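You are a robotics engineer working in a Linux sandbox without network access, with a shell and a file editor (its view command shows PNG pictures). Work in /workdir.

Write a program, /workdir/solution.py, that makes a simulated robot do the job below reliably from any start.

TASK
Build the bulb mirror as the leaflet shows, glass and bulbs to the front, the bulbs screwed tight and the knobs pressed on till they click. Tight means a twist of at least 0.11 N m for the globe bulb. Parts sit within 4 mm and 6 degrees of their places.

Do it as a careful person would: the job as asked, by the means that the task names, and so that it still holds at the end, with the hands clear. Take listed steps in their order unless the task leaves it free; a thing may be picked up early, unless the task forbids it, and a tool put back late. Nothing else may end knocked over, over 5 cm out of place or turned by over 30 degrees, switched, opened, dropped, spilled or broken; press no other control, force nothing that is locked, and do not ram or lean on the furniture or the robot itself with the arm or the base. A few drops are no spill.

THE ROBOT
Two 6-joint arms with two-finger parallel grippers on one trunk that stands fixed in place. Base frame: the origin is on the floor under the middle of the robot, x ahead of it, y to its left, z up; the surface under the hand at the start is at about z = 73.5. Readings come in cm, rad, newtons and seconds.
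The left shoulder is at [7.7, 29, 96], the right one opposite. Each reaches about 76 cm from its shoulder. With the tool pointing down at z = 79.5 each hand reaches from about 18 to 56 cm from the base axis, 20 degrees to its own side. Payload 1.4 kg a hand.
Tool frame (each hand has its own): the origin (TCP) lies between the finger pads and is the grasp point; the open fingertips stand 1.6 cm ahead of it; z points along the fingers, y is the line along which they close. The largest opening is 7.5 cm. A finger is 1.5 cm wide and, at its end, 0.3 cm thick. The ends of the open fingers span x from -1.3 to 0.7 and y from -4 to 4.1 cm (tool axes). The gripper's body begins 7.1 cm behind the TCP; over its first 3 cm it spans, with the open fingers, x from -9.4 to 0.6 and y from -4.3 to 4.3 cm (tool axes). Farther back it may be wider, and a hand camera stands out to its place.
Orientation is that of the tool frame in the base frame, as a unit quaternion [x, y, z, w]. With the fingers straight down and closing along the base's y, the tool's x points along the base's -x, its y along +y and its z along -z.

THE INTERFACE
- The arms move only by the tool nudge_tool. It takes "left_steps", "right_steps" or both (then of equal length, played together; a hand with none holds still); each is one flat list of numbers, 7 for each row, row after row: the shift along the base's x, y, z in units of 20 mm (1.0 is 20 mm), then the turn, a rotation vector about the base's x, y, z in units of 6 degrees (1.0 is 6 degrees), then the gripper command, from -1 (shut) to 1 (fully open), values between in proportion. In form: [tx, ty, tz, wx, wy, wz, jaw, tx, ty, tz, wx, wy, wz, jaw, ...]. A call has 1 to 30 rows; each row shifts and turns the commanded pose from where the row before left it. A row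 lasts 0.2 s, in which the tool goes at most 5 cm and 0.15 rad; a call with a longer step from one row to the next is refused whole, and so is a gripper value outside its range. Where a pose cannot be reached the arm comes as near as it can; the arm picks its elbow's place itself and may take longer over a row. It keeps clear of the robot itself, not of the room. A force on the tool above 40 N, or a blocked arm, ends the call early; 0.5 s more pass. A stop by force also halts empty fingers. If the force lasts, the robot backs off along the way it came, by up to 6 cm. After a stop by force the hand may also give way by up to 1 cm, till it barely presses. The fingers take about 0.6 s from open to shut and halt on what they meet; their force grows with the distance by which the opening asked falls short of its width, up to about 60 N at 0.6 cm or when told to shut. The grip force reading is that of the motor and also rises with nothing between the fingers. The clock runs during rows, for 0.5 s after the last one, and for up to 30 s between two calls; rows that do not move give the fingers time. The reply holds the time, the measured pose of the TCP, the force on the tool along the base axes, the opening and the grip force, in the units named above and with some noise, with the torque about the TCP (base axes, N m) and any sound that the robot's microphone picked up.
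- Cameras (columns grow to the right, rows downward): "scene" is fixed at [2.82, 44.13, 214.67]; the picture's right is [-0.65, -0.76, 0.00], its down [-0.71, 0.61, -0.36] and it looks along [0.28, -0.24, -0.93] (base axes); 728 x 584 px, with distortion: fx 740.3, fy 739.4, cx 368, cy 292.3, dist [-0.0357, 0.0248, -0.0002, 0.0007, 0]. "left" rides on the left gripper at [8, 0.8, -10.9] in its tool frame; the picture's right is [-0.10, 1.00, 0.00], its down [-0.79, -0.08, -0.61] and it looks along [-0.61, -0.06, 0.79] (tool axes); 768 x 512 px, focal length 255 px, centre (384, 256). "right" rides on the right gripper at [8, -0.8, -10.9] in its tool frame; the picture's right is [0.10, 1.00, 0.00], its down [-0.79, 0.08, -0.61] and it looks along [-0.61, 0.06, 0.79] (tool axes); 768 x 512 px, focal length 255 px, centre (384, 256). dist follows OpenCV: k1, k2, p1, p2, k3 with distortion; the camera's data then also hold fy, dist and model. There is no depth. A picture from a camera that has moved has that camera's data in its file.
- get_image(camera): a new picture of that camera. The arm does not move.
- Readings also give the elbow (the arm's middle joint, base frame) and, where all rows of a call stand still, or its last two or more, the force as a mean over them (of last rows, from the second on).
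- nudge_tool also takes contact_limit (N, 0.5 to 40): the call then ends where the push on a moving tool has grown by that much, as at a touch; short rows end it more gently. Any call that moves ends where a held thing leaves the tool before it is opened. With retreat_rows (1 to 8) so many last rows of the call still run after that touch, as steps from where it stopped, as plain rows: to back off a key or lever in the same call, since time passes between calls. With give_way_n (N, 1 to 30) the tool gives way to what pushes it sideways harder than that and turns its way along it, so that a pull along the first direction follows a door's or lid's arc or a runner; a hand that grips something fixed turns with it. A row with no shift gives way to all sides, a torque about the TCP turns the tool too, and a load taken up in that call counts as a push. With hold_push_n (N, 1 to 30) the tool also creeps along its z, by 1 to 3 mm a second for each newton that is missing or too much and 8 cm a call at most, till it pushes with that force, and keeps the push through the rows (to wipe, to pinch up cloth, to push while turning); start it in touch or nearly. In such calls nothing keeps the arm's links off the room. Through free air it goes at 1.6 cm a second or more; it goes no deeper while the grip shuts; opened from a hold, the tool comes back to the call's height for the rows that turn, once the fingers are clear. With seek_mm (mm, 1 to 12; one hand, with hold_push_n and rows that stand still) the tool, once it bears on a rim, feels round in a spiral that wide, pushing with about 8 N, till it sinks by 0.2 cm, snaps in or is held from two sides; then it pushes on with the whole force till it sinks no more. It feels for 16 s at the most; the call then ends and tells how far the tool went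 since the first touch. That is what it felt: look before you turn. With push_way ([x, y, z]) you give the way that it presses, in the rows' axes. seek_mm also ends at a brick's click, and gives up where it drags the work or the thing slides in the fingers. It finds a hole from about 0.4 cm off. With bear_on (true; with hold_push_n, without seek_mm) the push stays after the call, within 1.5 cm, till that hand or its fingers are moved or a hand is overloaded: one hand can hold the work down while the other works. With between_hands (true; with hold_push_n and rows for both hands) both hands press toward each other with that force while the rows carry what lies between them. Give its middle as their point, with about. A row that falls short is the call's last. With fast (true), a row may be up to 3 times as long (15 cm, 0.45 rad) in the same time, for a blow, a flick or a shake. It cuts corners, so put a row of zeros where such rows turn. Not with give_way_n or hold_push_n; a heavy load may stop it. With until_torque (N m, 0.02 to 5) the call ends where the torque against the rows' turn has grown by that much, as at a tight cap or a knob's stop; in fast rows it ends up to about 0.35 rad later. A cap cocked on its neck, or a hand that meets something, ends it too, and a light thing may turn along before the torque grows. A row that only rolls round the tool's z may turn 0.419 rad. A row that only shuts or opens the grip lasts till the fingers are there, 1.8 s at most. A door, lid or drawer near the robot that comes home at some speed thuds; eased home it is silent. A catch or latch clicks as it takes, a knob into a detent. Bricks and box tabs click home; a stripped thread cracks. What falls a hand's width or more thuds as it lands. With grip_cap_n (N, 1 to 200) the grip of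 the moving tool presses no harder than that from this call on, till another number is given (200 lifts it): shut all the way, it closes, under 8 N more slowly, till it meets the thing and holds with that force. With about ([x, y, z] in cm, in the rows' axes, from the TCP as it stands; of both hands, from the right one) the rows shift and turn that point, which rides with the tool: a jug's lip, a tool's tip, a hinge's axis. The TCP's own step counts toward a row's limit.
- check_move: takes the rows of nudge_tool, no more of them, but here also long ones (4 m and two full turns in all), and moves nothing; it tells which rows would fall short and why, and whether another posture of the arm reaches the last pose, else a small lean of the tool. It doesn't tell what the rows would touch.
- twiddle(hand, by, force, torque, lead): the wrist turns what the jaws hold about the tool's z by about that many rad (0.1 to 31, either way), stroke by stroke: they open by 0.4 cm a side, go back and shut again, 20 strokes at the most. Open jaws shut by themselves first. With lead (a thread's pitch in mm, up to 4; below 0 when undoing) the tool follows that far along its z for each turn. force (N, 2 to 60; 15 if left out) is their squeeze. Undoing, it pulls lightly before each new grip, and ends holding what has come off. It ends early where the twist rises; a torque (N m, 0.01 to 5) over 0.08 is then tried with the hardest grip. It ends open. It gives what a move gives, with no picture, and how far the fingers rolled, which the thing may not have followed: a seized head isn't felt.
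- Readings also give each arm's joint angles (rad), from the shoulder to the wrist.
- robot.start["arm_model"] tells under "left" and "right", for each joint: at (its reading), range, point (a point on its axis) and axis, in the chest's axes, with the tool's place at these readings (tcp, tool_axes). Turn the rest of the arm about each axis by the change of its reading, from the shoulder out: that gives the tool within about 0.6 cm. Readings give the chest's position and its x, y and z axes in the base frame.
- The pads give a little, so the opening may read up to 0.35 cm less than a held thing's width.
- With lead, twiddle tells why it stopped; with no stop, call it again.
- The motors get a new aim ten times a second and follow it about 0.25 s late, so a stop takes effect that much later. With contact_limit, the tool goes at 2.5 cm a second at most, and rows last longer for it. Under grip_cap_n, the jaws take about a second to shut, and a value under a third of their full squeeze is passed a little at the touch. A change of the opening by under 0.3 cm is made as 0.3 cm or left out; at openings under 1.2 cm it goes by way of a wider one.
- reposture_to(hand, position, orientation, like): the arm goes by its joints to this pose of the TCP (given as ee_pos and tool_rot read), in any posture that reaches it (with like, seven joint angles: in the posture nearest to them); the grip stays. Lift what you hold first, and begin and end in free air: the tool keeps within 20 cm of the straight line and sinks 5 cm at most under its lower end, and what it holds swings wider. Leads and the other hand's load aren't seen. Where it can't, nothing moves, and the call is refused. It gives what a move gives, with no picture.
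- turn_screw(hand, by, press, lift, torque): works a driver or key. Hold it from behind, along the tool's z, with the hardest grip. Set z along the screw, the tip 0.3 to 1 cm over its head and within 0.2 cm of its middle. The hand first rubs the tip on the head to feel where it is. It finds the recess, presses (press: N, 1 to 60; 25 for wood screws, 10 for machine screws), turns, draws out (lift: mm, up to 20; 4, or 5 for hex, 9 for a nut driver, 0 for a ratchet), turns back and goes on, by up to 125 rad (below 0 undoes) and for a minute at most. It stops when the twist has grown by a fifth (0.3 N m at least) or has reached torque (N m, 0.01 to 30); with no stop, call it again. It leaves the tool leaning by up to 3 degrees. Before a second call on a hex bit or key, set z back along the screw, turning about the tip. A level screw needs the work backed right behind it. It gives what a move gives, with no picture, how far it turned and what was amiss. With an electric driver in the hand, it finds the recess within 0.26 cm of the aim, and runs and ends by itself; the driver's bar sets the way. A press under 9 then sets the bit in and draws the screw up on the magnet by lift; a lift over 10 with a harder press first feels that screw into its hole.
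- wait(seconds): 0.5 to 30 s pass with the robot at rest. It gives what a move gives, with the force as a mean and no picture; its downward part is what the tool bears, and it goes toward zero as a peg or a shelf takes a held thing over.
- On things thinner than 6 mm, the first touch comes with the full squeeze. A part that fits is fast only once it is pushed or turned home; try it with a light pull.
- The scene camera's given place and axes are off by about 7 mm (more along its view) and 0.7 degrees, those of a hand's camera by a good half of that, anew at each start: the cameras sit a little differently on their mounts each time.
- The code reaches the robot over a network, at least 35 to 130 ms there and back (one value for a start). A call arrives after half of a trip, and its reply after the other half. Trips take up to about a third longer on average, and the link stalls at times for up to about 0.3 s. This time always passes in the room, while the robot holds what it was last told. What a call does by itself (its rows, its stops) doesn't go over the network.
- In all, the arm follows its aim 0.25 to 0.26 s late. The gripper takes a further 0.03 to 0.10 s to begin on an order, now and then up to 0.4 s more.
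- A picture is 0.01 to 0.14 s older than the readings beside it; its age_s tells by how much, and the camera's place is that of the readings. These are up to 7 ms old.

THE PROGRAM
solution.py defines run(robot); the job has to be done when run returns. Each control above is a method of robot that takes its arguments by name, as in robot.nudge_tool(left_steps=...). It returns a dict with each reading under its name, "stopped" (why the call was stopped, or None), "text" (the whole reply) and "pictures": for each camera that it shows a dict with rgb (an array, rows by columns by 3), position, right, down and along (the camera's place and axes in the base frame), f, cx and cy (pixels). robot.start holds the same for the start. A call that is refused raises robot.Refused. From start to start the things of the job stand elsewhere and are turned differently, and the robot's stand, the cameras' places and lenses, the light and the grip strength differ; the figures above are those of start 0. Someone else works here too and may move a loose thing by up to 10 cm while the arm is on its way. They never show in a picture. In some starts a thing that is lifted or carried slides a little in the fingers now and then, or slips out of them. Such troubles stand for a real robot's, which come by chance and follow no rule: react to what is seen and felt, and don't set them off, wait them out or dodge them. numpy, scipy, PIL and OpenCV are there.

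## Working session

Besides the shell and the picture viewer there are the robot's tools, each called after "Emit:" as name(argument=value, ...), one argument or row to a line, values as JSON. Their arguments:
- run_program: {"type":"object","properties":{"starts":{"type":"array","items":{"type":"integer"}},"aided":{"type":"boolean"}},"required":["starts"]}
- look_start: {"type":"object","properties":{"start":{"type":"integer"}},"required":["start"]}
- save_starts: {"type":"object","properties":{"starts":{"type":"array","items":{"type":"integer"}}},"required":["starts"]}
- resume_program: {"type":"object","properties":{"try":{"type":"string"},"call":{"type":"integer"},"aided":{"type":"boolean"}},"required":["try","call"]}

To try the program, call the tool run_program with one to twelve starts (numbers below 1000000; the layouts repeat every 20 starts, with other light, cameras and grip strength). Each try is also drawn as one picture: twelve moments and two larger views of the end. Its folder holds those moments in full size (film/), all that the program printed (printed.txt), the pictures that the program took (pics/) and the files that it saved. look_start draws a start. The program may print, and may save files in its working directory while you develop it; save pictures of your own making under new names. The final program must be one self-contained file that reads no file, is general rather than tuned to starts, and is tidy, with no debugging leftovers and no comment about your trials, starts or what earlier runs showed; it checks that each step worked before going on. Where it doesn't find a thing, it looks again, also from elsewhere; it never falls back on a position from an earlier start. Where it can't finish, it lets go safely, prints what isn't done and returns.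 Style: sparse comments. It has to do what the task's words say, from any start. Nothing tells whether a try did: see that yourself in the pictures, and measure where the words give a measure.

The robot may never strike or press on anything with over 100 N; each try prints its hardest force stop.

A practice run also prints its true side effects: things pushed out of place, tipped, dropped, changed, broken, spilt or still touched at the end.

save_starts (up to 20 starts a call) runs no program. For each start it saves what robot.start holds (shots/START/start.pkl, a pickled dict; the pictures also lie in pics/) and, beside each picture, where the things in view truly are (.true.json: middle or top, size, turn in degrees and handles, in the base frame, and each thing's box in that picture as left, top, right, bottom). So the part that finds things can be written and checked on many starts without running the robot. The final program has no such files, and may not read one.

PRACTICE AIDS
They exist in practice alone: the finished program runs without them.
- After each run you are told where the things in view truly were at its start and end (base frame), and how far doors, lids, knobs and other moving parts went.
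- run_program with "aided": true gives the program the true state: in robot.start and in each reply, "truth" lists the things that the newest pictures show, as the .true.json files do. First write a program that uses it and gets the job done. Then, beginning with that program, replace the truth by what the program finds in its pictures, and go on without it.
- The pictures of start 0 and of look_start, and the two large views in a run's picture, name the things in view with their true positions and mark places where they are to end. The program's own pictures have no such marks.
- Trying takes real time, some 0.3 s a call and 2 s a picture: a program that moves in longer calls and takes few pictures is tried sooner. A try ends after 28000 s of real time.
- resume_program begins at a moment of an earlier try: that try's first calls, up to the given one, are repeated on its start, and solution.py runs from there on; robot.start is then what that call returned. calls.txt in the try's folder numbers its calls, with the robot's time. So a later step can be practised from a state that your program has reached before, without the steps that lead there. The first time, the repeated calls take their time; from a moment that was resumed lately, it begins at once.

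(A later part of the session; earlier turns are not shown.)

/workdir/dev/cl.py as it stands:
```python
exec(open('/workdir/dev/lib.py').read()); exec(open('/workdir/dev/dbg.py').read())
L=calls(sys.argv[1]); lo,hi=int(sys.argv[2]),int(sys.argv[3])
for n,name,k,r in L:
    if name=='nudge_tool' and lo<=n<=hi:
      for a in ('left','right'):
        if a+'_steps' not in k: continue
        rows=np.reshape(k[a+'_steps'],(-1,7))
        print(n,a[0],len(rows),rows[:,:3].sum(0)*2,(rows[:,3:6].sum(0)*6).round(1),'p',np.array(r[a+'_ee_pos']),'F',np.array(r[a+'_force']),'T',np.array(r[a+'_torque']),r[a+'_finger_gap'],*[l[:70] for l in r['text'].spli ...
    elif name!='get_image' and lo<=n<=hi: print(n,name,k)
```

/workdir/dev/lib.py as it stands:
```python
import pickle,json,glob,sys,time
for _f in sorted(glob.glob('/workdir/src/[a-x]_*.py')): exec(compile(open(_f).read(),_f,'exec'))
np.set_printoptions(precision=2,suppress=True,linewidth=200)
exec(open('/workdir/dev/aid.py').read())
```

```bash
cd /workdir; cat dev/common.py dev/xf.py; grep -n "does not go in" -B45 runs/028_start62/log.txt | cut -c1-220 | head -120
```

```text
class Dev(Builder):
    def look(s,arm,things=None):
        v=super().look(arm,things); snap(s,v)
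        print('  look',s.robot.calls,arm.name[0],brief(v.matches))
        return v
    def find(s,v,t,*a):
        ok=super().find(v,t,*a)
        if ok: print('  found',t.kind,t.pose()[:3,3],heading(t.pose()[:3,0]).round(),'again' if a else '')
        return ok
    def note(s,tag,*w):
        if tag in('lined up','fetched','done','surveyed'): return checkpoint(s,tag)
        if tag=='overview': return snap(s,w[0])
        if tag=='trouble':
            s.troubles=getattr(s,'troubles',0)+1
            if s.troubles>getattr(s,'most',9): raise Hopeless('dev: too many troubles')
            import traceback; return print('TROUBLE',s.robot.calls,repr(w[0]),' < '.join(f.name for f in traceback.extract_tb(w[0].__traceback__)[:0:-1]))
        if len(w)<3 or not isinstance(w[1],Thing): return print(tag.upper() if tag in('seat','stand') else tag,*w)
        arm,thing,goal=w[:3]
        if tag=='grasp': d=log6(inv(goal)@arm.pose()); return print(tag,thing.kind,s.robot.calls,d[:3],d[3:]/DEG)
        d=log6(inv(goal)@thing.pose()); key=HANDLING[thing.kind].keys[0]; R=goal[:3,:3]
        sd=np.sqrt(np.diag(R.T@s.belief.doubt(thing,s.base,apply(thing.pose(),key))@R))
        print(tag,s.robot.calls,'d',d[:3],(d[3:]/DEG).round(1),'sd',(sd*10).round(1),'F',arm.force@R,'gap',arm.gap,*['%.1f'%v for v in w[3:]])
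def guarded(f):
    def run(robot):
        try: f(robot)
        except Exception:
            import traceback; print(traceback.format_exc()[-900:])
    return run
LIMIT=9000
import builtins
_log=open('log.txt','w',buffering=1)
def print(*a,**k):
    builtins.print(*a,file=_log)
    t=' '.join(map(str,a))
    if t.startswith(('TROUBLE','Stopped','Not done','The mirror','Traceback','WATCHDOG','TIME')): builtins.print(t[:170] if t[:2]!='Tr' else t,flush=True)
_run=run; Builder=Dev
def run(robot):
    s=Spy(robot)
    try: _run(s)
    except Exception:
        import traceback; print('Traceback',traceback.format_exc()[-700:])
    print('TIME',round(time.time()-s.t0),round(time.process_time()))
143-press 191 d [0.02 0.01 2.01] [ 0.1 -0.4  0.4] sd [0.5 0.6 0.5] F [-0.33 -3.29  2.9 ] gap 3.55 3.4
144-press 192 d [-0.02  0.4   1.98] [ 1.2 -0.4  0.6] sd [0.6 0.7 0.6] F [-1.23 -6.46  7.41] gap 3.55 7.9
145-  look 194 r ba0.85/1/2 po0.87/1/7
146-pressed 194 d [0.05 0.11 2.06] [-0.7 -0.4  0.4] sd [0.6 0.5 0.6] F [-0.82 -2.83  0.1 ] gap 3.55
147-  look 196 l ba0.92/1/3 po0.60/1/2 bu0.50/1/1 pa0.73/1/0 po0.73/1/3
148-  look 198 l ba0.91/3/2 po0.59/1/1 bu0.49/1/0 pa0.71/1/0 po0.74/0/1
149-  look 201 r ba0.89/1/4 po0.74/2/3 fr0.46/0/1 ra0.86/0/1
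150-seen 201 d [ 0.05 -0.06  3.37] [ 0.5 -0.2 -0.1] sd [0.5 0.4 0.3] F [-0.12 -0.57 -0.1 ] gap 3.55
151-  look 203 l po0.72/0/0 ba0.88/0/1 po0.58/1/1 bu0.49/1/0 pa0.66/0/0
152-  look 204 r po0.58/4/1 ba0.87/0/0 fr0.47/0/1 ra0.85/0/1
153-near 205 d [ 0.03 -0.02  2.59] [-0.   0.1 -0.3] sd [0.4 0.4 0.4] F [-0.25  0.12 -0.1 ] gap 3.55
154-checkpoint lined up 205 t 357.1
155-press 206 d [-0.1  -0.06  2.08] [-0.2  0.  -0.4] sd [0.5 0.5 0.5] F [0.  0.  0.9] gap 3.55 1.0
156-press 207 d [-0.17  0.14  1.98] [0.5 0.3 0.3] sd [0.6 0.6 0.5] F [-0.32 -6.99  6.21] gap 3.55 6.3
157-  look 209 r fr0.59/0/1 ba0.93/1/2 ra0.77/1/1 po0.79/1/7
158-pressed 209 d [-0.15  0.07  2.02] [0.1 0.  0.3] sd [1.  0.5 0.4] F [ 0.43 -3.98  5.  ] gap 3.55
159-  look 211 l ba0.95/0/3 po0.58/1/2 bu0.45/1/1 pa0.67/0/0 po0.75/1/3
160-  look 214 l ba0.89/1/1 po0.63/1/1 pa0.67/0/0 bu0.42/1/0 po0.76/0/1
161-  look 217 r po0.67/1/4 ba0.85/2/2 bu0.42/2/1 pa0.80/1/1 po0.71/1/2 fr0.53/1/1
162-seen 217 d [-0.04 -0.13  3.24] [ 0.1 -0.2  0.1] sd [0.4 0.3 0.2] F [-0.09 -0.35  0.5 ] gap 3.55
163-  look 219 l po0.74/0/0 ba0.85/1/1 po0.64/1/1 bu0.54/1/0 pa0.63/1/0
164-  look 220 r ba0.83/1/0 po0.64/4/1 po0.74/0/1 bu0.37/0/0 pa0.83/1/0 fr0.56/1/1
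165-near 221 d [-0.03  0.03  2.53] [ 0.1 -0.2  0.3] sd [0.4 0.5 0.4] F [ 0.19 -0.25 -0.4 ] gap 3.55
166-checkpoint lined up 221 t 383.2
167-press 222 d [-0.03 -0.06  2.13] [-0.  -0.2  0.3] sd [0.5 0.5 0.5] F [ 0.31  0.32 -0.  ] gap 3.55 0.4
168-press 223 d [0.   0.11 2.05] [ 0.5 -0.2  0.3] sd [0.5 0.6 0.5] F [ 0.03 -2.21  1.9 ] gap 3.55 2.3
169-press 224 d [-0.04  0.27  1.98] [ 1.1 -0.2  0.4] sd [0.6 0.6 0.6] F [-0.68 -7.21  4.41] gap 3.55 4.8
170-  look 226 r bu0.35/0/0 pa0.81/1/0 ba0.87/0/2 fr0.62/0/1 po0.78/0/2 po0.69/1/5
171-pressed 226 d [-0.06  0.21  2.09] [ 0.3 -0.   0.4] sd [0.8 0.6 0.3] F [ 0.4  -2.08  1.8 ] gap 3.55
172-  look 228 l ba0.90/0/3 po0.66/1/2 bu0.48/1/1 pa0.61/0/0 po0.75/0/3
173-  look 231 l ba0.90/0/1 po0.60/3/1 pa0.67/0/0 bu0.44/1/0 po0.74/0/1
174-  look 234 r ba0.91/1/3 bu0.51/2/2 po0.87/2/3
175-seen 234 d [-0.01 -0.23  3.31] [0.2 0.1 0.2] sd [0.4 0.4 0.3] F [-0.02 -0.85 -0.4 ] gap 3.55
176-  look 236 l po0.71/0/0 ba0.90/1/1 po0.53/1/1 bu0.52/1/0 pa0.69/0/0
177-  look 237 r po0.75/2/1 ba0.82/2/0 bu0.50/1/1
178-near 238 d [0.23 0.06 2.48] [ 0.2 -0.1 -0.6] sd [0.4 0.5 0.4] F [-0.25 -0.51 -2.5 ] gap 3.55
179-near 239 d [ 0.09 -0.03  2.41] [ 0.1 -0.2 -0.6] sd [0.5 0.6 0.5] F [-0.14  0.69 -2.2 ] gap 3.55
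180-near 240 d [-0.36 -0.12  2.5 ] [-0.3  0.3  0.4] sd [0.5 0.6 0.5] F [ 0.38 -0.5  -3.6 ] gap 3.55
181-near 241 d [-0.1  -0.15  2.41] [-0.4  0.4  0.2] sd [0.5 0.6 0.5] F [-0.87 -0.83  0.4 ] gap 3.55
182-checkpoint lined up 241 t 415.9
183-press 242 d [-0.03  0.12  2.09] [0.  0.5 0.1] sd [0.6 0.7 0.6] F [-0.38 -1.93  2.2 ] gap 3.55 1.8
184-press 243 d [0.03 0.32 2.1 ] [0.9 0.4 0.1] sd [0.7 0.7 0.7] F [-0.33 -6.04  4.6 ] gap 3.55 4.2
185-  look 245 r bu0.45/1/0 ba0.89/1/3 ra0.86/1/1 po0.87/1/8
186-pressed 245 d [0.06 0.1  2.1 ] [-0.3  0.3  0.2] sd [0.8 0.4 0.6] F [-1.26 -7.32  5.11] gap 3.55
187-  look 247 l ba0.95/0/3 po0.54/0/2 bu0.44/1/1 pa0.69/0/0 po0.71/0/3
188:TROUBLE 247 Failed('the post does not go in') fit < fill < <lambda>
```

```bash
cd /workdir; sed -n 118,145p runs/028_start62/log.txt | cut -c1-200; sed -n 188,215p runs/028_start62/log.txt | cut -c1-200; cat dev/ov.py; python dev/ov.py runs/028_start62 2 1 - 204 209 220 226
```

```text
press 159 d [-0.02  0.01  0.44] [0.  0.4 0. ] sd [0.8 0.6 0.6] F [ 0.26 -0.75  0.5 ] gap 3.55 1.9
press 160 d [-0.02  0.03  0.22] [0.1 0.5 0.1] sd [0.8 0.7 0.6] F [-0.88 -0.83  0.2 ] gap 3.55 1.6
press 161 d [-0.1   0.11  0.02] [0.5 0.8 0.1] sd [0.9 0.7 0.7] F [-0.74 -3.95  4.11] gap 3.55 5.5
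press 162 d [0.04 0.06 0.01] [ 0.6  0.2 -0.4] sd [0.9 0.7 0.7] F [-0.31 -5.5   5.51] gap 3.55 6.9
press 163 d [-0.01  0.07 -0.13] [ 0.4 -0.1 -0.1] sd [0.9 0.7 0.7] F [-2.   -7.03  6.91] gap 3.55 8.3
  look 165 r pa0.90/1/0 bu0.94/0/0 bu0.63/1/0 ba0.79/1/1 po0.87/1/3
pressed 165 d [0.01 0.04 0.05] [-0.1 -0.1  0.1] sd [1.4 0.5 0.4] F [ 0.04 -0.41 -0.1 ] gap 3.55
  look 169 l bu0.92/2/2 bu0.64/0/0 bu0.94/1/1 bu0.74/0/0 pa0.73/1/0 po0.79/1/3 bu0.84/0/1 bu0.60/0/0
left 169 d [0.02 0.   0.04] [-0.2 -0.   0.3] sd [0.4 0.5 0.3] F [ 0.34  1.17 -1.4 ] gap 4.59 0.0
checkpoint done 169 t 301.3
SEAT 1 post left
  look 172 l fr0.88/1/2 ra0.77/2/1 po0.84/0/0 ba0.81/1/1
  look 174 l fr0.83/1/1 ra0.71/2/1 po0.77/1/0 ba0.77/1/1
grasp post 176 [ 0.02  0.13 -0.1 ] [-0.55 -0.32  0.11]
  look 179 l fr0.88/0/1 ra0.76/1/1 ba0.82/1/1 po0.69/1/3
checkpoint fetched 179 t 316.9
  look 181 l ba0.84/1/3 po0.75/0/1 po0.72/1/2 bu0.52/1/1 pa0.78/1/0
  look 184 r ba0.88/2/3 po0.82/1/3 fr0.48/0/1 ra0.86/1/1
seen 184 d [-0.01 -0.15  3.4 ] [ 0.3 -0.4  0.3] sd [0.4 0.4 0.4] F [ 0.83 -0.56 -0.2 ] gap 3.55
  look 186 l po0.72/1/0 ba0.87/1/2 po0.55/1/1 bu0.48/1/0 pa0.73/1/0
  look 187 r po0.76/3/1 ba0.83/1/0 ra0.81/1/1
near 188 d [-0.03 -0.09  2.44] [ 0.  -0.4  0.4] sd [0.3 0.5 0.4] F [ 0.49 -1.1  -0.8 ] gap 3.55
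near 189 d [-0.07  0.06  2.54] [ 0.2 -0.4  0.5] sd [0.4 0.5 0.4] F [ 0.1  -0.28 -0.5 ] gap 3.55
checkpoint lined up 189 t 337.6
press 190 d [-0.01  0.01  2.1 ] [-0.  -0.3  0.4] sd [0.4 0.5 0.5] F [-0.39  0.82 -0.7 ] gap 3.55 -0.2
press 191 d [0.02 0.01 2.01] [ 0.1 -0.4  0.4] sd [0.5 0.6 0.5] F [-0.33 -3.29  2.9 ] gap 3.55 3.4
press 192 d [-0.02  0.4   1.98] [ 1.2 -0.4  0.6] sd [0.6 0.7 0.6] F [-1.23 -6.46  7.41] gap 3.55 7.9
  look 194 r ba0.85/1/2 po0.87/1/7
TROUBLE 247 Failed('the post does not go in') fit < fill < <lambda>
  look 250 l ba0.91/2/1 po0.62/0/1 pa0.68/0/0 bu0.41/1/0 po0.72/0/1
  look 253 r ba0.87/1/4 bu0.47/1/1 pa0.86/1/1 po0.78/1/5
seen 253 d [ 0.13 -0.16  3.38] [ 0.3 -0.5 -0.1] sd [0.4 0.3 0.3] F [-0.  -0.  -1.5] gap 3.55
  look 255 l po0.75/0/0 ba0.87/0/1 po0.66/1/1 bu0.57/0/0 pa0.77/0/0
  look 256 r ba0.86/0/1 po0.73/1/1 bu0.44/0/0 pa0.86/0/0
near 257 d [-0.11 -0.02  2.59] [ 0.1 -0.5  0.4] sd [0.4 0.4 0.4] F [0.59 1.05 0.9 ] gap 3.55
near 258 d [-0.03 -0.19  2.29] [-0.2 -0.5  0.2] sd [0.5 0.5 0.4] F [-0.41 -0.35  0.3 ] gap 3.55
near 259 d [0.08 0.13 2.56] [ 0.3 -0.5  0.2] sd [0.5 0.5 0.5] F [-0.51  0.25 -1.8 ] gap 3.55
near 260 d [ 0.12 -0.02  2.55] [ 0.1 -0.5  0.1] sd [0.5 0.5 0.5] F [-0.42  0.59 -2.6 ] gap 3.55
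checkpoint lined up 260 t 445.9
press 261 d [-0.09 -0.09  2.14] [-0.3 -0.5  0.2] sd [0.6 0.6 0.6] F [-0.25 -0.19 -0.2 ] gap 3.55 2.4
press 262 d [0.05 0.21 1.98] [ 0.4 -0.5  0.1] sd [0.6 0.6 0.6] F [ 0.08 -6.32  5.8 ] gap 3.55 8.4
  look 264 r bu0.47/0/0 pa0.85/0/0 ba0.91/0/3 po0.70/1/11
pressed 264 d [-0.02  0.13  2.02] [-0.2 -0.6  0.4] sd [0.7 0.3 1.6] F [ 0.16 -5.02  5.2 ] gap 3.55
  look 266 l ba0.93/0/3 po0.66/1/2 bu0.47/1/1 pa0.70/0/0 po0.74/1/4
  look 269 l ba0.91/2/1 po0.59/4/1 pa0.63/0/0 bu0.44/1/0 po0.76/0/1
  look 272 r ba0.90/2/3 po0.87/1/3 fr0.38/1/1
seen 272 d [-0.13 -0.14  3.24] [0.2 0.2 0.2] sd [0.4 0.4 0.3] F [-1.37  0.59 -1.8 ] gap 3.55
  look 274 l po0.74/0/0 ba0.90/1/1 po0.56/2/1 bu0.50/1/0 pa0.70/1/0
  look 275 r po0.72/3/1 ba0.90/0/0 fr0.51/0/1
near 276 d [-0.09  0.01  2.47] [0.5 0.3 0.3] sd [0.4 0.5 0.4] F [-0.1  -0.03 -1.  ] gap 3.55
checkpoint lined up 276 t 471.7
press 277 d [ 0.37 -0.12  2.08] [-0.1  0.  -1.1] sd [0.5 0.5 0.5] F [ 0.63  0.01 -0.3 ] gap 3.55 0.7
press 278 d [-0.07  0.19  2.04] [0.4 0.2 0. ] sd [0.5 0.6 0.5] F [ 0.65 -1.57  0.6 ] gap 3.55 1.6
press 279 d [0.02 0.47 2.13] [1.1 0.2 0. ] sd [0.6 0.6 0.6] F [-0.11  1.23  2.5 ] gap 3.55 3.5
press 280 d [0.02 0.44 2.13] [0.9 0.1 0.1] sd [0.6 0.7 0.6] F [ 0.24  1.46 -1.  ] gap 3.55 -0.0
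press 281 d [0.01 0.26 2.05] [0.8 0.2 0.2] sd [0.6 0.7 0.7] F [0.02 1.49 0.9 ] gap 3.55 1.9
exec(open('/workdir/dev/lib.py').read()); exec(open('/workdir/dev/dbg.py').read())
# ov.py run cols scale crop calls...
run=glob.glob(f'/workdir/runs/{sys.argv[1]}*')[0]; cols=int(sys.argv[2]); k=float(sys.argv[3]); crop=sys.argv[4]; ims=[]
for c in sys.argv[5:]:
    raw=c.endswith('r'); c=c.rstrip('r')
    b,arm,tr=load(f'{run}/p{int(c):04d}.pkl'); rgb=cv2.imread(f'{run}/p{int(c):04d}.jpg')[:,:,::-1].copy()
    v=View(arm,rgb); im=draw(b,v,k,[] if False else None) if not raw else cv2.resize(rgb[:,:,::-1],None,fx=k,fy=k,interpolation=cv2.INTER_CUBIC)
    if crop.startswith('c'):
        x,y,h=map(int,crop[1:].split(',')); x0,y0,x1,y1=x-h,y-h,x+h,y+h
    elif crop.startswith('t'):
        a=b.arms[0 if crop[1]=='l' else 1]; th=[t for t in b.things if t.parent is a]; p=(th[0].pose() if th else a.pose())[:3,3]
        x,y=project(arm.camera(),p)[0].astype(int); h=int(crop[2:]); x=np.clip(x,h,768-h); y=np.clip(y,h,512-h); x0,y0,x1,y1=x-h,y-h,x+h,y+h
    elif crop!='-': x0,y0,x1,y1=map(int,crop.split(','))
    if crop!='-': im=im[int(y0*k):int(y1*k),int(x0*k):int(x1*k)].copy()
    cv2.putText(im,c+arm.name[0],(4,14),0,0.5,(0,0,255),1); ims.append(im)
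tile(ims,cols)Traceback (most recent call last):
  File "/workdir/dev/ov.py", line 3, in <module>
    run=glob.glob(f'/workdir/runs/{sys.argv[1]}*')[0]; cols=int(sys.argv[2]); k=float(sys.argv[3]); crop=sys.argv[4]; ims=[]
        ~~~~~~~~~~~~~~~~~~~~~~~~~~~~~~~~~~~~~~~~~~^^^
IndexError: list index out of range
```

```bash
cd /workdir; python dev/ov.py 028_start62 2 1 - 204 209 220 226; python dev/cl.py 028_start62 204 210
```

```text
205 l 4 [-0.11  0.17 -0.59] [0.1 0.3 0.1] p [44.51 14.51 88.54] F [ 0.2  0.2 -0.1] T [0.01 0.01 0.  ] 3.55 
206 l 3 [ 0.02  0.03 -0.36] [0. 0. 0.] p [44.53 14.65 88.02] F [0.  0.  0.9] T [-0.02  0.06 -0.01] 3.55 
207 l 4 [ 0.04  0.1  -0.35] [ 0.4 -0.3  1.1] p [44.53 14.54 87.91] F [-6.5  2.6  6.2] T [ 0.12  0.67 -0.13] 3.55 
208 l 2 [0.04 0.15 0.07] [-0.1 -0.3  0.2] p [44.58 14.66 87.91] F [-3.9  0.9  5. ] T [ 0.04  0.48 -0.1 ] 3.55 
210 l 7 [-0.03  0.01  2.04] [ 0.3  0.7 -0.1] p [44.68 14.67 90.05] F [ 0.7  0.8 -3.1] T [0.   0.   0.03] 3.55 
```

View /workdir/v/a.png

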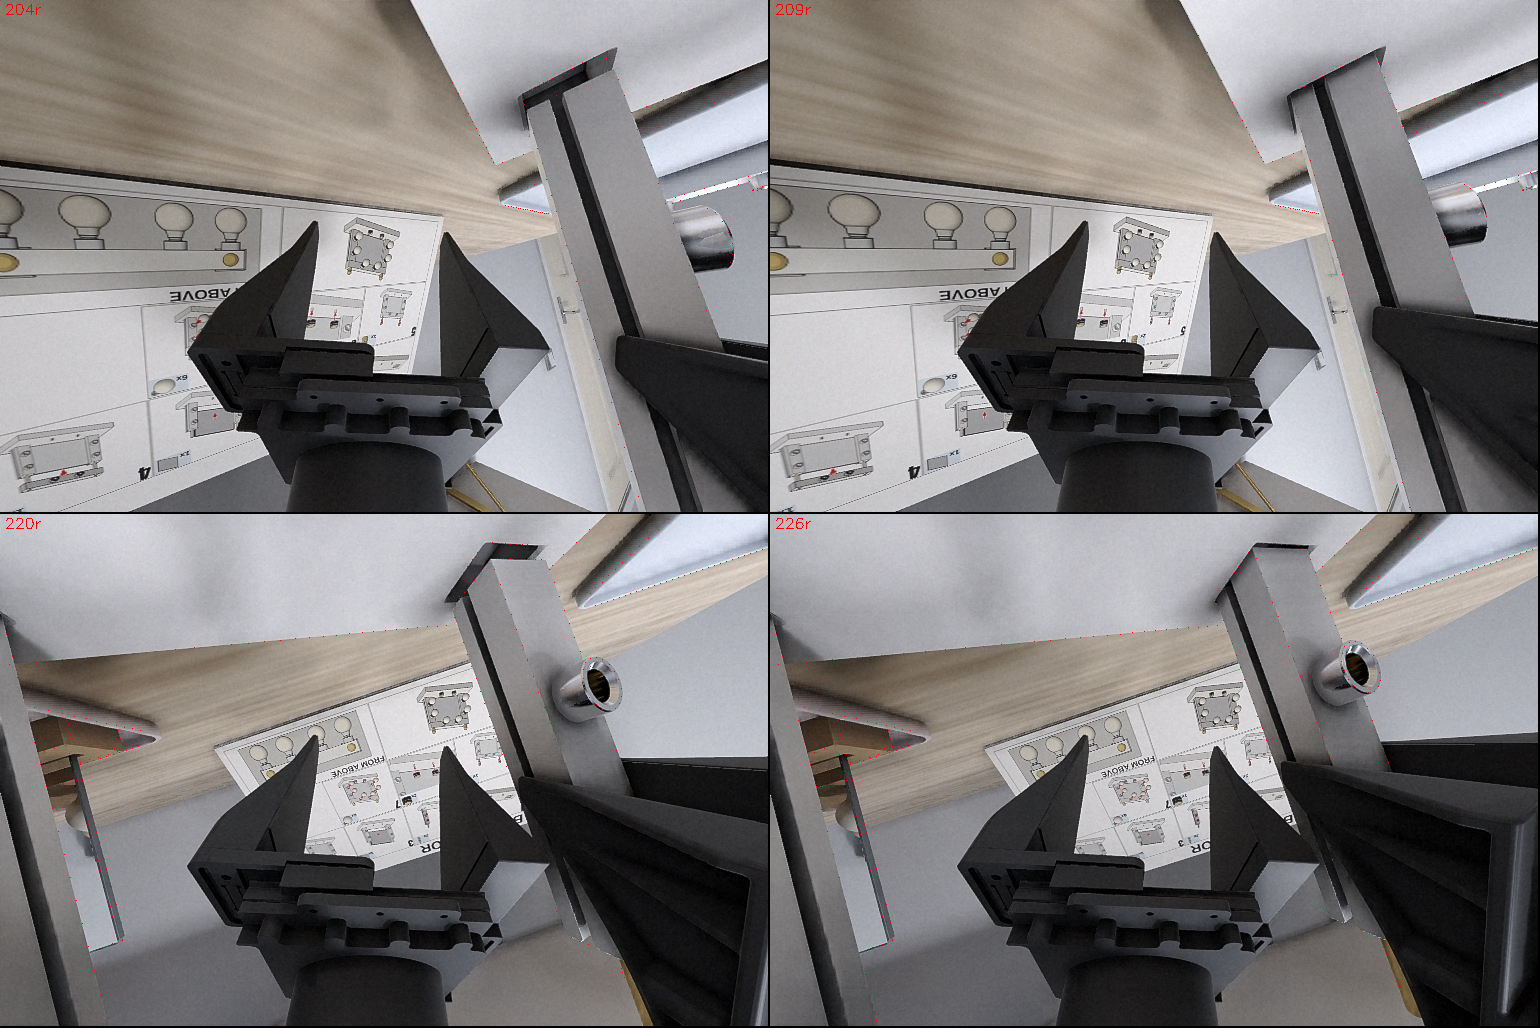

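```bash
cd /workdir; python dev/ov.py 028_start62 2 5 480,10,640,140 204 209 220 226; sed -n 1,225p src/b_shape.py
```

```text
# ---------------------------------------------------------------- shapes of the things

class Shape:
    """Edges that a camera can match, and rounded boxes that hide or obstruct."""

    def __init__(self):
        self.creases, self.flanks, self.balls, self.solids, self.groups = [], [], [], [], 0

    def line(self, a, b, n1, n2=None, weight=1.0, trim=0.15):
        a, b = np.array(a, float), np.array(b, float)
        length, along = norm(b - a), unit(b - a)
        count = int(min(4 + length * 1.2, length * 4 + 1))
        self.groups += 1
        for u in trim + (length - 2 * trim) * (np.arange(count) + 0.5) / count:
            self.creases.append(np.r_[a + along * u, along, n1, n1 if n2 is None else n2,
                                      weight, length / count, self.groups])

    def ring(self, T, radius, n1=(0, 1), n2=None, weight=1.0, count=18):
        """A circle about the z of T between two faces, whose normals are (radial, axial)."""
        n2 = n2 or n1
        for k in range(count):
            out, along, up, centre = (T @ rz(360 * k / count))[:3].T
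            self.groups += k % (count // 2) == 0
            self.creases.append(np.r_[centre + out * radius, along, out * n1[0] + up * n1[1],
                                      out * n2[0] + up * n2[1], weight, 6.28 * radius / count, self.groups])

    def cone(self, T, r0, h0, r1, h1, weight=1.0):
        length = np.hypot(h1 - h0, r1 - r0)
        count = int(length / 0.3 + 1.5)
        self.groups += 2
        for u in 0.1 + 0.8 * (np.arange(count) + 0.5) / count:
            self.flanks.append(np.r_[apply(T, Z * (h0 + (h1 - h0) * u)), T[:3, 2], r0 + (r1 - r0) * u,
                                     (r0 - r1) / (h1 - h0), weight, length / count, self.groups])

    def solid(self, low, high, rounding=0.0):
        low, high = np.array(low, float), np.array(high, float)
        self.solids.append(np.r_[(low + high) / 2, np.maximum((high - low) / 2 - rounding, 0), rounding])

    def box(self, low, high, weight=1.0):
        self.solid(low, high)
        axes = np.eye(3)
        for k, si, sj in itertools.product(range(3), (-1, 1), (-1, 1)):
            i, j = (k + 1) % 3, (k + 2) % 3
            a = np.array(low, float)
            a[i], a[j] = (low, high)[si > 0][i], (low, high)[sj > 0][j]
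            self.line(a, a + axes[k] * (high[k] - low[k]), axes[i] * si, axes[j] * sj, weight)

    def outline(self, T, half_x, half_y, weight=1.0, trim=0.3):
        corners = apply(T, np.array([(-1, -1, 0), (1, -1, 0), (1, 1, 0), (-1, 1, 0)]) * (half_x, half_y, 0))
        for k in range(4):
            self.line(corners[k - 1], corners[k], T[:3, 2], None, weight, trim)

    def finish(self):
        self.creases = np.reshape(self.creases, (-1, 15))
        self.flanks = np.reshape(self.flanks, (-1, 11))
        self.solids = np.reshape(self.solids, (-1, 7))
        probes = []
        for s in self.solids:
            steps = [np.linspace(-h, h, int(h / 1.3 + 2) if h > 0.25 else 1) for h in s[3:6]]
            points = np.stack(grid(*steps), 1)
            points = points[(abs(abs(points) - s[3:6]) < 0.26).sum(1) >= 2]
            probes += [np.r_[s[:3] + p, s[6]] for p in points]
        self.probes = np.reshape(probes, (-1, 4))
        return self

    def edges(self, eye):
        """Rows of point, tangent, weight, spacing and group of the edges that face the eye."""
        E = self.creases
        sight = unit(eye - E[:, :3])
        facing = np.maximum((sight * E[:, 6:9]).sum(1), (sight * E[:, 9:12]).sum(1))
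        rows = [np.c_[E[:, :6], E[:, 12:]][facing > 0.1]]
        F = self.flanks
        axis = F[:, 3:6]
        height = ((eye - F[:, :3]) * axis).sum(1)
        radial = eye - F[:, :3] - height[:, None] * axis
        cos = ((F[:, 6] - F[:, 7] * height) / (norm(radial) + 1e-9))[:, None]
        for sign in (0, 1):
            sin = (2 * sign - 1) * np.sqrt(np.maximum(1 - cos ** 2, 0))
            out = unit(radial) * cos + np.cross(axis, unit(radial)) * sin
            rows.append(np.c_[F[:, :3] + out * F[:, 6:7], unit(axis - out * F[:, 7:8]), F[:, 8:10],
                              F[:, 10] - sign][abs(cos[:, 0]) < 0.9])
        for radius in self.balls:
            a, k = unit(eye), np.arange(36)
            u = unit(np.cross(a, (0.3, 0.5, 0.81)))
            out = u * np.cos(k * np.pi / 18)[:, None] + np.cross(a, u) * np.sin(k * np.pi / 18)[:, None]
            sin = min(radius / norm(eye), 0.99)
            points = radius * (a * sin + out * np.sqrt(1 - sin ** 2))
            rows.append(np.c_[points, np.cross(a, out), np.tile((1, radius * 0.17), (36, 1)),
                              self.groups + 1 + k // 12][points[:, 2] > -0.85 * radius])
        return np.vstack(rows)


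BASE_TOP, POCKET_X, POCKET_Y, POCKET_DEPTH = 2.97, 10.5, 2.2, 2.2
SHAFT_X, SHAFT_Y, SHAFT_TOP = 3.95, -3.0, 4.1
POST_TOP, STUD_TOP, GROOVE_Y = 18.2, 23.1, 0.4
PANE_WIDTH, PANE_HEIGHT = 18.4, 15.9
MOUTH, BULB_TIP, BULB_RADIUS = -2.8, 4.4, 2.0
SOCKETS = {'post': [move(0, MOUTH, z) @ rx(90) for z in (6.8, 14.4)],
           'rail': [move(x, MOUTH, 0) @ rx(90) for x in (-4, 4)]}
TRAY_FLOOR = 0.4
NESTS = [move(x, y, 4.98) for y in (-5.5, 2.0) for x in (7.4, 0, -7.4)]
PIVOT = move(0, 0, -3.8)
PANE_SLOT = move(0, 11.5, 0.7)


def add_sockets(s, kind):
    for T in SOCKETS[kind]:
        s.ring(T, 1.13, (0, 1), (1, 0), 0.7)
        s.ring(T @ move(0, 0, -0.2), 0.68, weight=0.5, count=14)
        s.solid(T[:3, 3] - (1.1, 0, 1.1), T[:3, 3] + (1.1, 1.5, 1.1), 0.6)


def base_shape():
    s = Shape()
    s.box((-14.5, -6, 0), (14.5, 6, BASE_TOP))
    for sign in (-1, 1):
        s.outline(move(sign * POCKET_X, POCKET_Y, BASE_TOP - 0.14), 1.82, 1.52)
        s.cone(move(sign * SHAFT_X, SHAFT_Y, 0), 0.3, BASE_TOP, 0.3, SHAFT_TOP - 0.15, 0.3)
    return s.finish()


def post_shape():
    s = Shape()
    s.box((-1.8, -1.5, 0), (1.8, 1.5, POST_TOP))
    s.cone(EYE, 0.46, POST_TOP, 0.46, STUD_TOP - 0.3)
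    s.solid((-0.45, -0.45, POST_TOP), (0.45, 0.45, STUD_TOP), 0.3)
    add_sockets(s, 'post')
    return s.finish()


def rail_shape():
    s = Shape()
    s.box((-12.3, -1.5, -1.8), (12.3, 1.5, 1.8))
    add_sockets(s, 'rail')
    for x, flip in itertools.product((-POCKET_X, POCKET_X), (0, 180)):
        s.ring(move(x, 0, 0) @ rx(flip) @ move(0, 0, 1.65), 0.5, weight=0.5, count=12)
    return s.finish()


def pane_shape():
    s = Shape()
    s.box((-PANE_WIDTH / 2, -0.2, 0), (PANE_WIDTH / 2, 0.2, PANE_HEIGHT), 0.7)
    return s.finish()


def bulb_shape():
    s = Shape()
    s.balls.append(BULB_RADIUS)
    s.cone(EYE, 0.65, 0.3 - BULB_TIP, 0.65, -2.7, 1.5)
    s.cone(EYE, 0.68, -2.65, 1.0, -1.8)
    s.solid(-np.full(3, BULB_RADIUS), np.full(3, BULB_RADIUS), BULB_RADIUS)
    s.solid((-0.65, -0.65, -BULB_TIP), (0.65, 0.65, -1), 0.5)
    return s.finish()


def knob_shape():
    s = Shape()
    s.ring(move(0, 0, 1.82), 0.96)
    s.ring(EYE, 1.2, (1, 0), weight=0.5)
    s.cone(EYE, 1.2, 0, 1.2, 1.6)
    s.solid((-1.15, -1.15, 0), (1.15, 1.15, 1.8), 0.6)
    return s.finish()


def finial_shape():
    s = Shape()
    s.ring(EYE, 0.92, (1, 0), weight=0.5)
    s.cone(EYE, 0.92, 0, 0.92, 1.4)
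    s.ring(move(0, 0, 2.5), 1.05, (1, 0.2), weight=0.7)
    s.ring(move(0, 0, 3.25), 0.58, weight=0.5, count=12)
    s.solid((-1, -1, 0), (1, 1, 3.3), 0.7)
    return s.finish()


def tray_shape(with_bulbs):
    s = Shape()
    s.outline(move(0, 0, 1.55), 12.95, 15.95, 0.4, 2.5)
    s.solid((-13, -16, -1), (13, 16, TRAY_FLOOR))
    for sign in (-1, 1):
        s.solid((sign * 12.7 - 0.3, -16, 0), (sign * 12.7 + 0.3, 16, 1.6))
        s.solid((-13, sign * 15.7 - 0.3, 0), (13, sign * 15.7 + 0.3, 1.6))
    if with_bulbs:
        s.box((-9.9, -8.0, 0), (9.9, 4.5, 1.85), 0.5)
        s.box((-11.2, 9.8, 0), (11.2, 13.2, 2.6), 0.5)
    return s.finish()


def finger_shape(side, gap):
    """Outline of a hand's own fingers as its camera sees them."""
    s = Shape()
    strokes = [(-1, [(0.71, -0.2, 0.91), (0.67, -0.63, -1.35), (0.71, -2.34, -5.49)]),
               (1, [(0.66, 0.25, 1.03), (0.7, 0.67, -1.42), (0.62, 2.28, -5.05), (0.51, 2.37, -7.25)])]
    if gap > 7:
        strokes += [(-1, [(-0.62, 0.23, 0.59), (-5.85, -0.23, -4.69)]),
                    (1, [(-0.85, -0.06, 1.07), (-4.9, 0.22, -3.23)]),
                    (1, [(1.01, -1.44, -6.65), (0.99, -3.37, -6.64)]),
                    (0, [(0.27, -1.87, -7.25), (0.26, 0.2, -7.25)])]
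    for finger, points in strokes:
        points = (np.array(points) + Y * finger * gap / 2) * (1, side, 1)
            s.line(a, b, X - Z)
    return s.finish()


SHAPES = {'base': base_shape(), 'post': post_shape(), 'rail': rail_shape(), 'pane': pane_shape(),
          'bulb': bulb_shape(), 'knob': knob_shape(), 'finial': finial_shape(),
          'frame tray': tray_shape(False), 'bulb tray': tray_shape(True)}
SMALL = ('finial', 'knob', 'bulb')


def arm_spheres(gap):
    """Link, centre, radius and extra berth of spheres that cover an arm."""
    rows = [(1, 0, 0, z, 4.3, 1.2) for z in (0, 7, 14, 20, 26.4)]
    rows += [(2, x, 0, 6, 3.5, 1.2) for x in (2, 8, 14, 19)] + [(2, 24.5, 0, 5, 3.6, 1.2)]
    rows += [(3, 3, 0, 2, 3.6, 1), (3, 7.4, 0, 5.5, 3.9, 1), (4, 0, 0, 0, 3.6, 1), (4, 3.5, 0, 0, 3.2, 1)]
    rows += [(6, -4.4, 0, -11, 3.3, 0.6), (6, 8.9, 0, -12.4, 2.3, 0.6)]
    rows += [(6, x, 0, -13, 1.2, 0.6) for x in (0.5, 3, 5.5)]
    rows += [(6, x, y, -8.4, 1.8, 0.5) for x in (-0.9, -4.4, -7.8) for y in (-2.8, 0, 2.8)]
    fingers = [(1.4, 0.2, (-1.1, -0.3, 0.5)), (0.5, 0.24, (-1.8, -0.7, 0.45)), (-0.5, 0.3, (-2.6, -1.1, 0.4)),
               (-1.6, 0.4, (-3.3, -1.5, 0.3)), (-3, 0.7, (-3.9, 0)), (-4.6, 1.05, (-6, -3.2, -0.3)),
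               (-6.2, 1.2, (-8.4, -4.4, -0.5))]
    rows += [(6, x, sign * (gap / 2 + r), z, r, 0) for z, r, xs in fingers for x in xs for sign in (-1, 1)]
    return np.array(rows)
```

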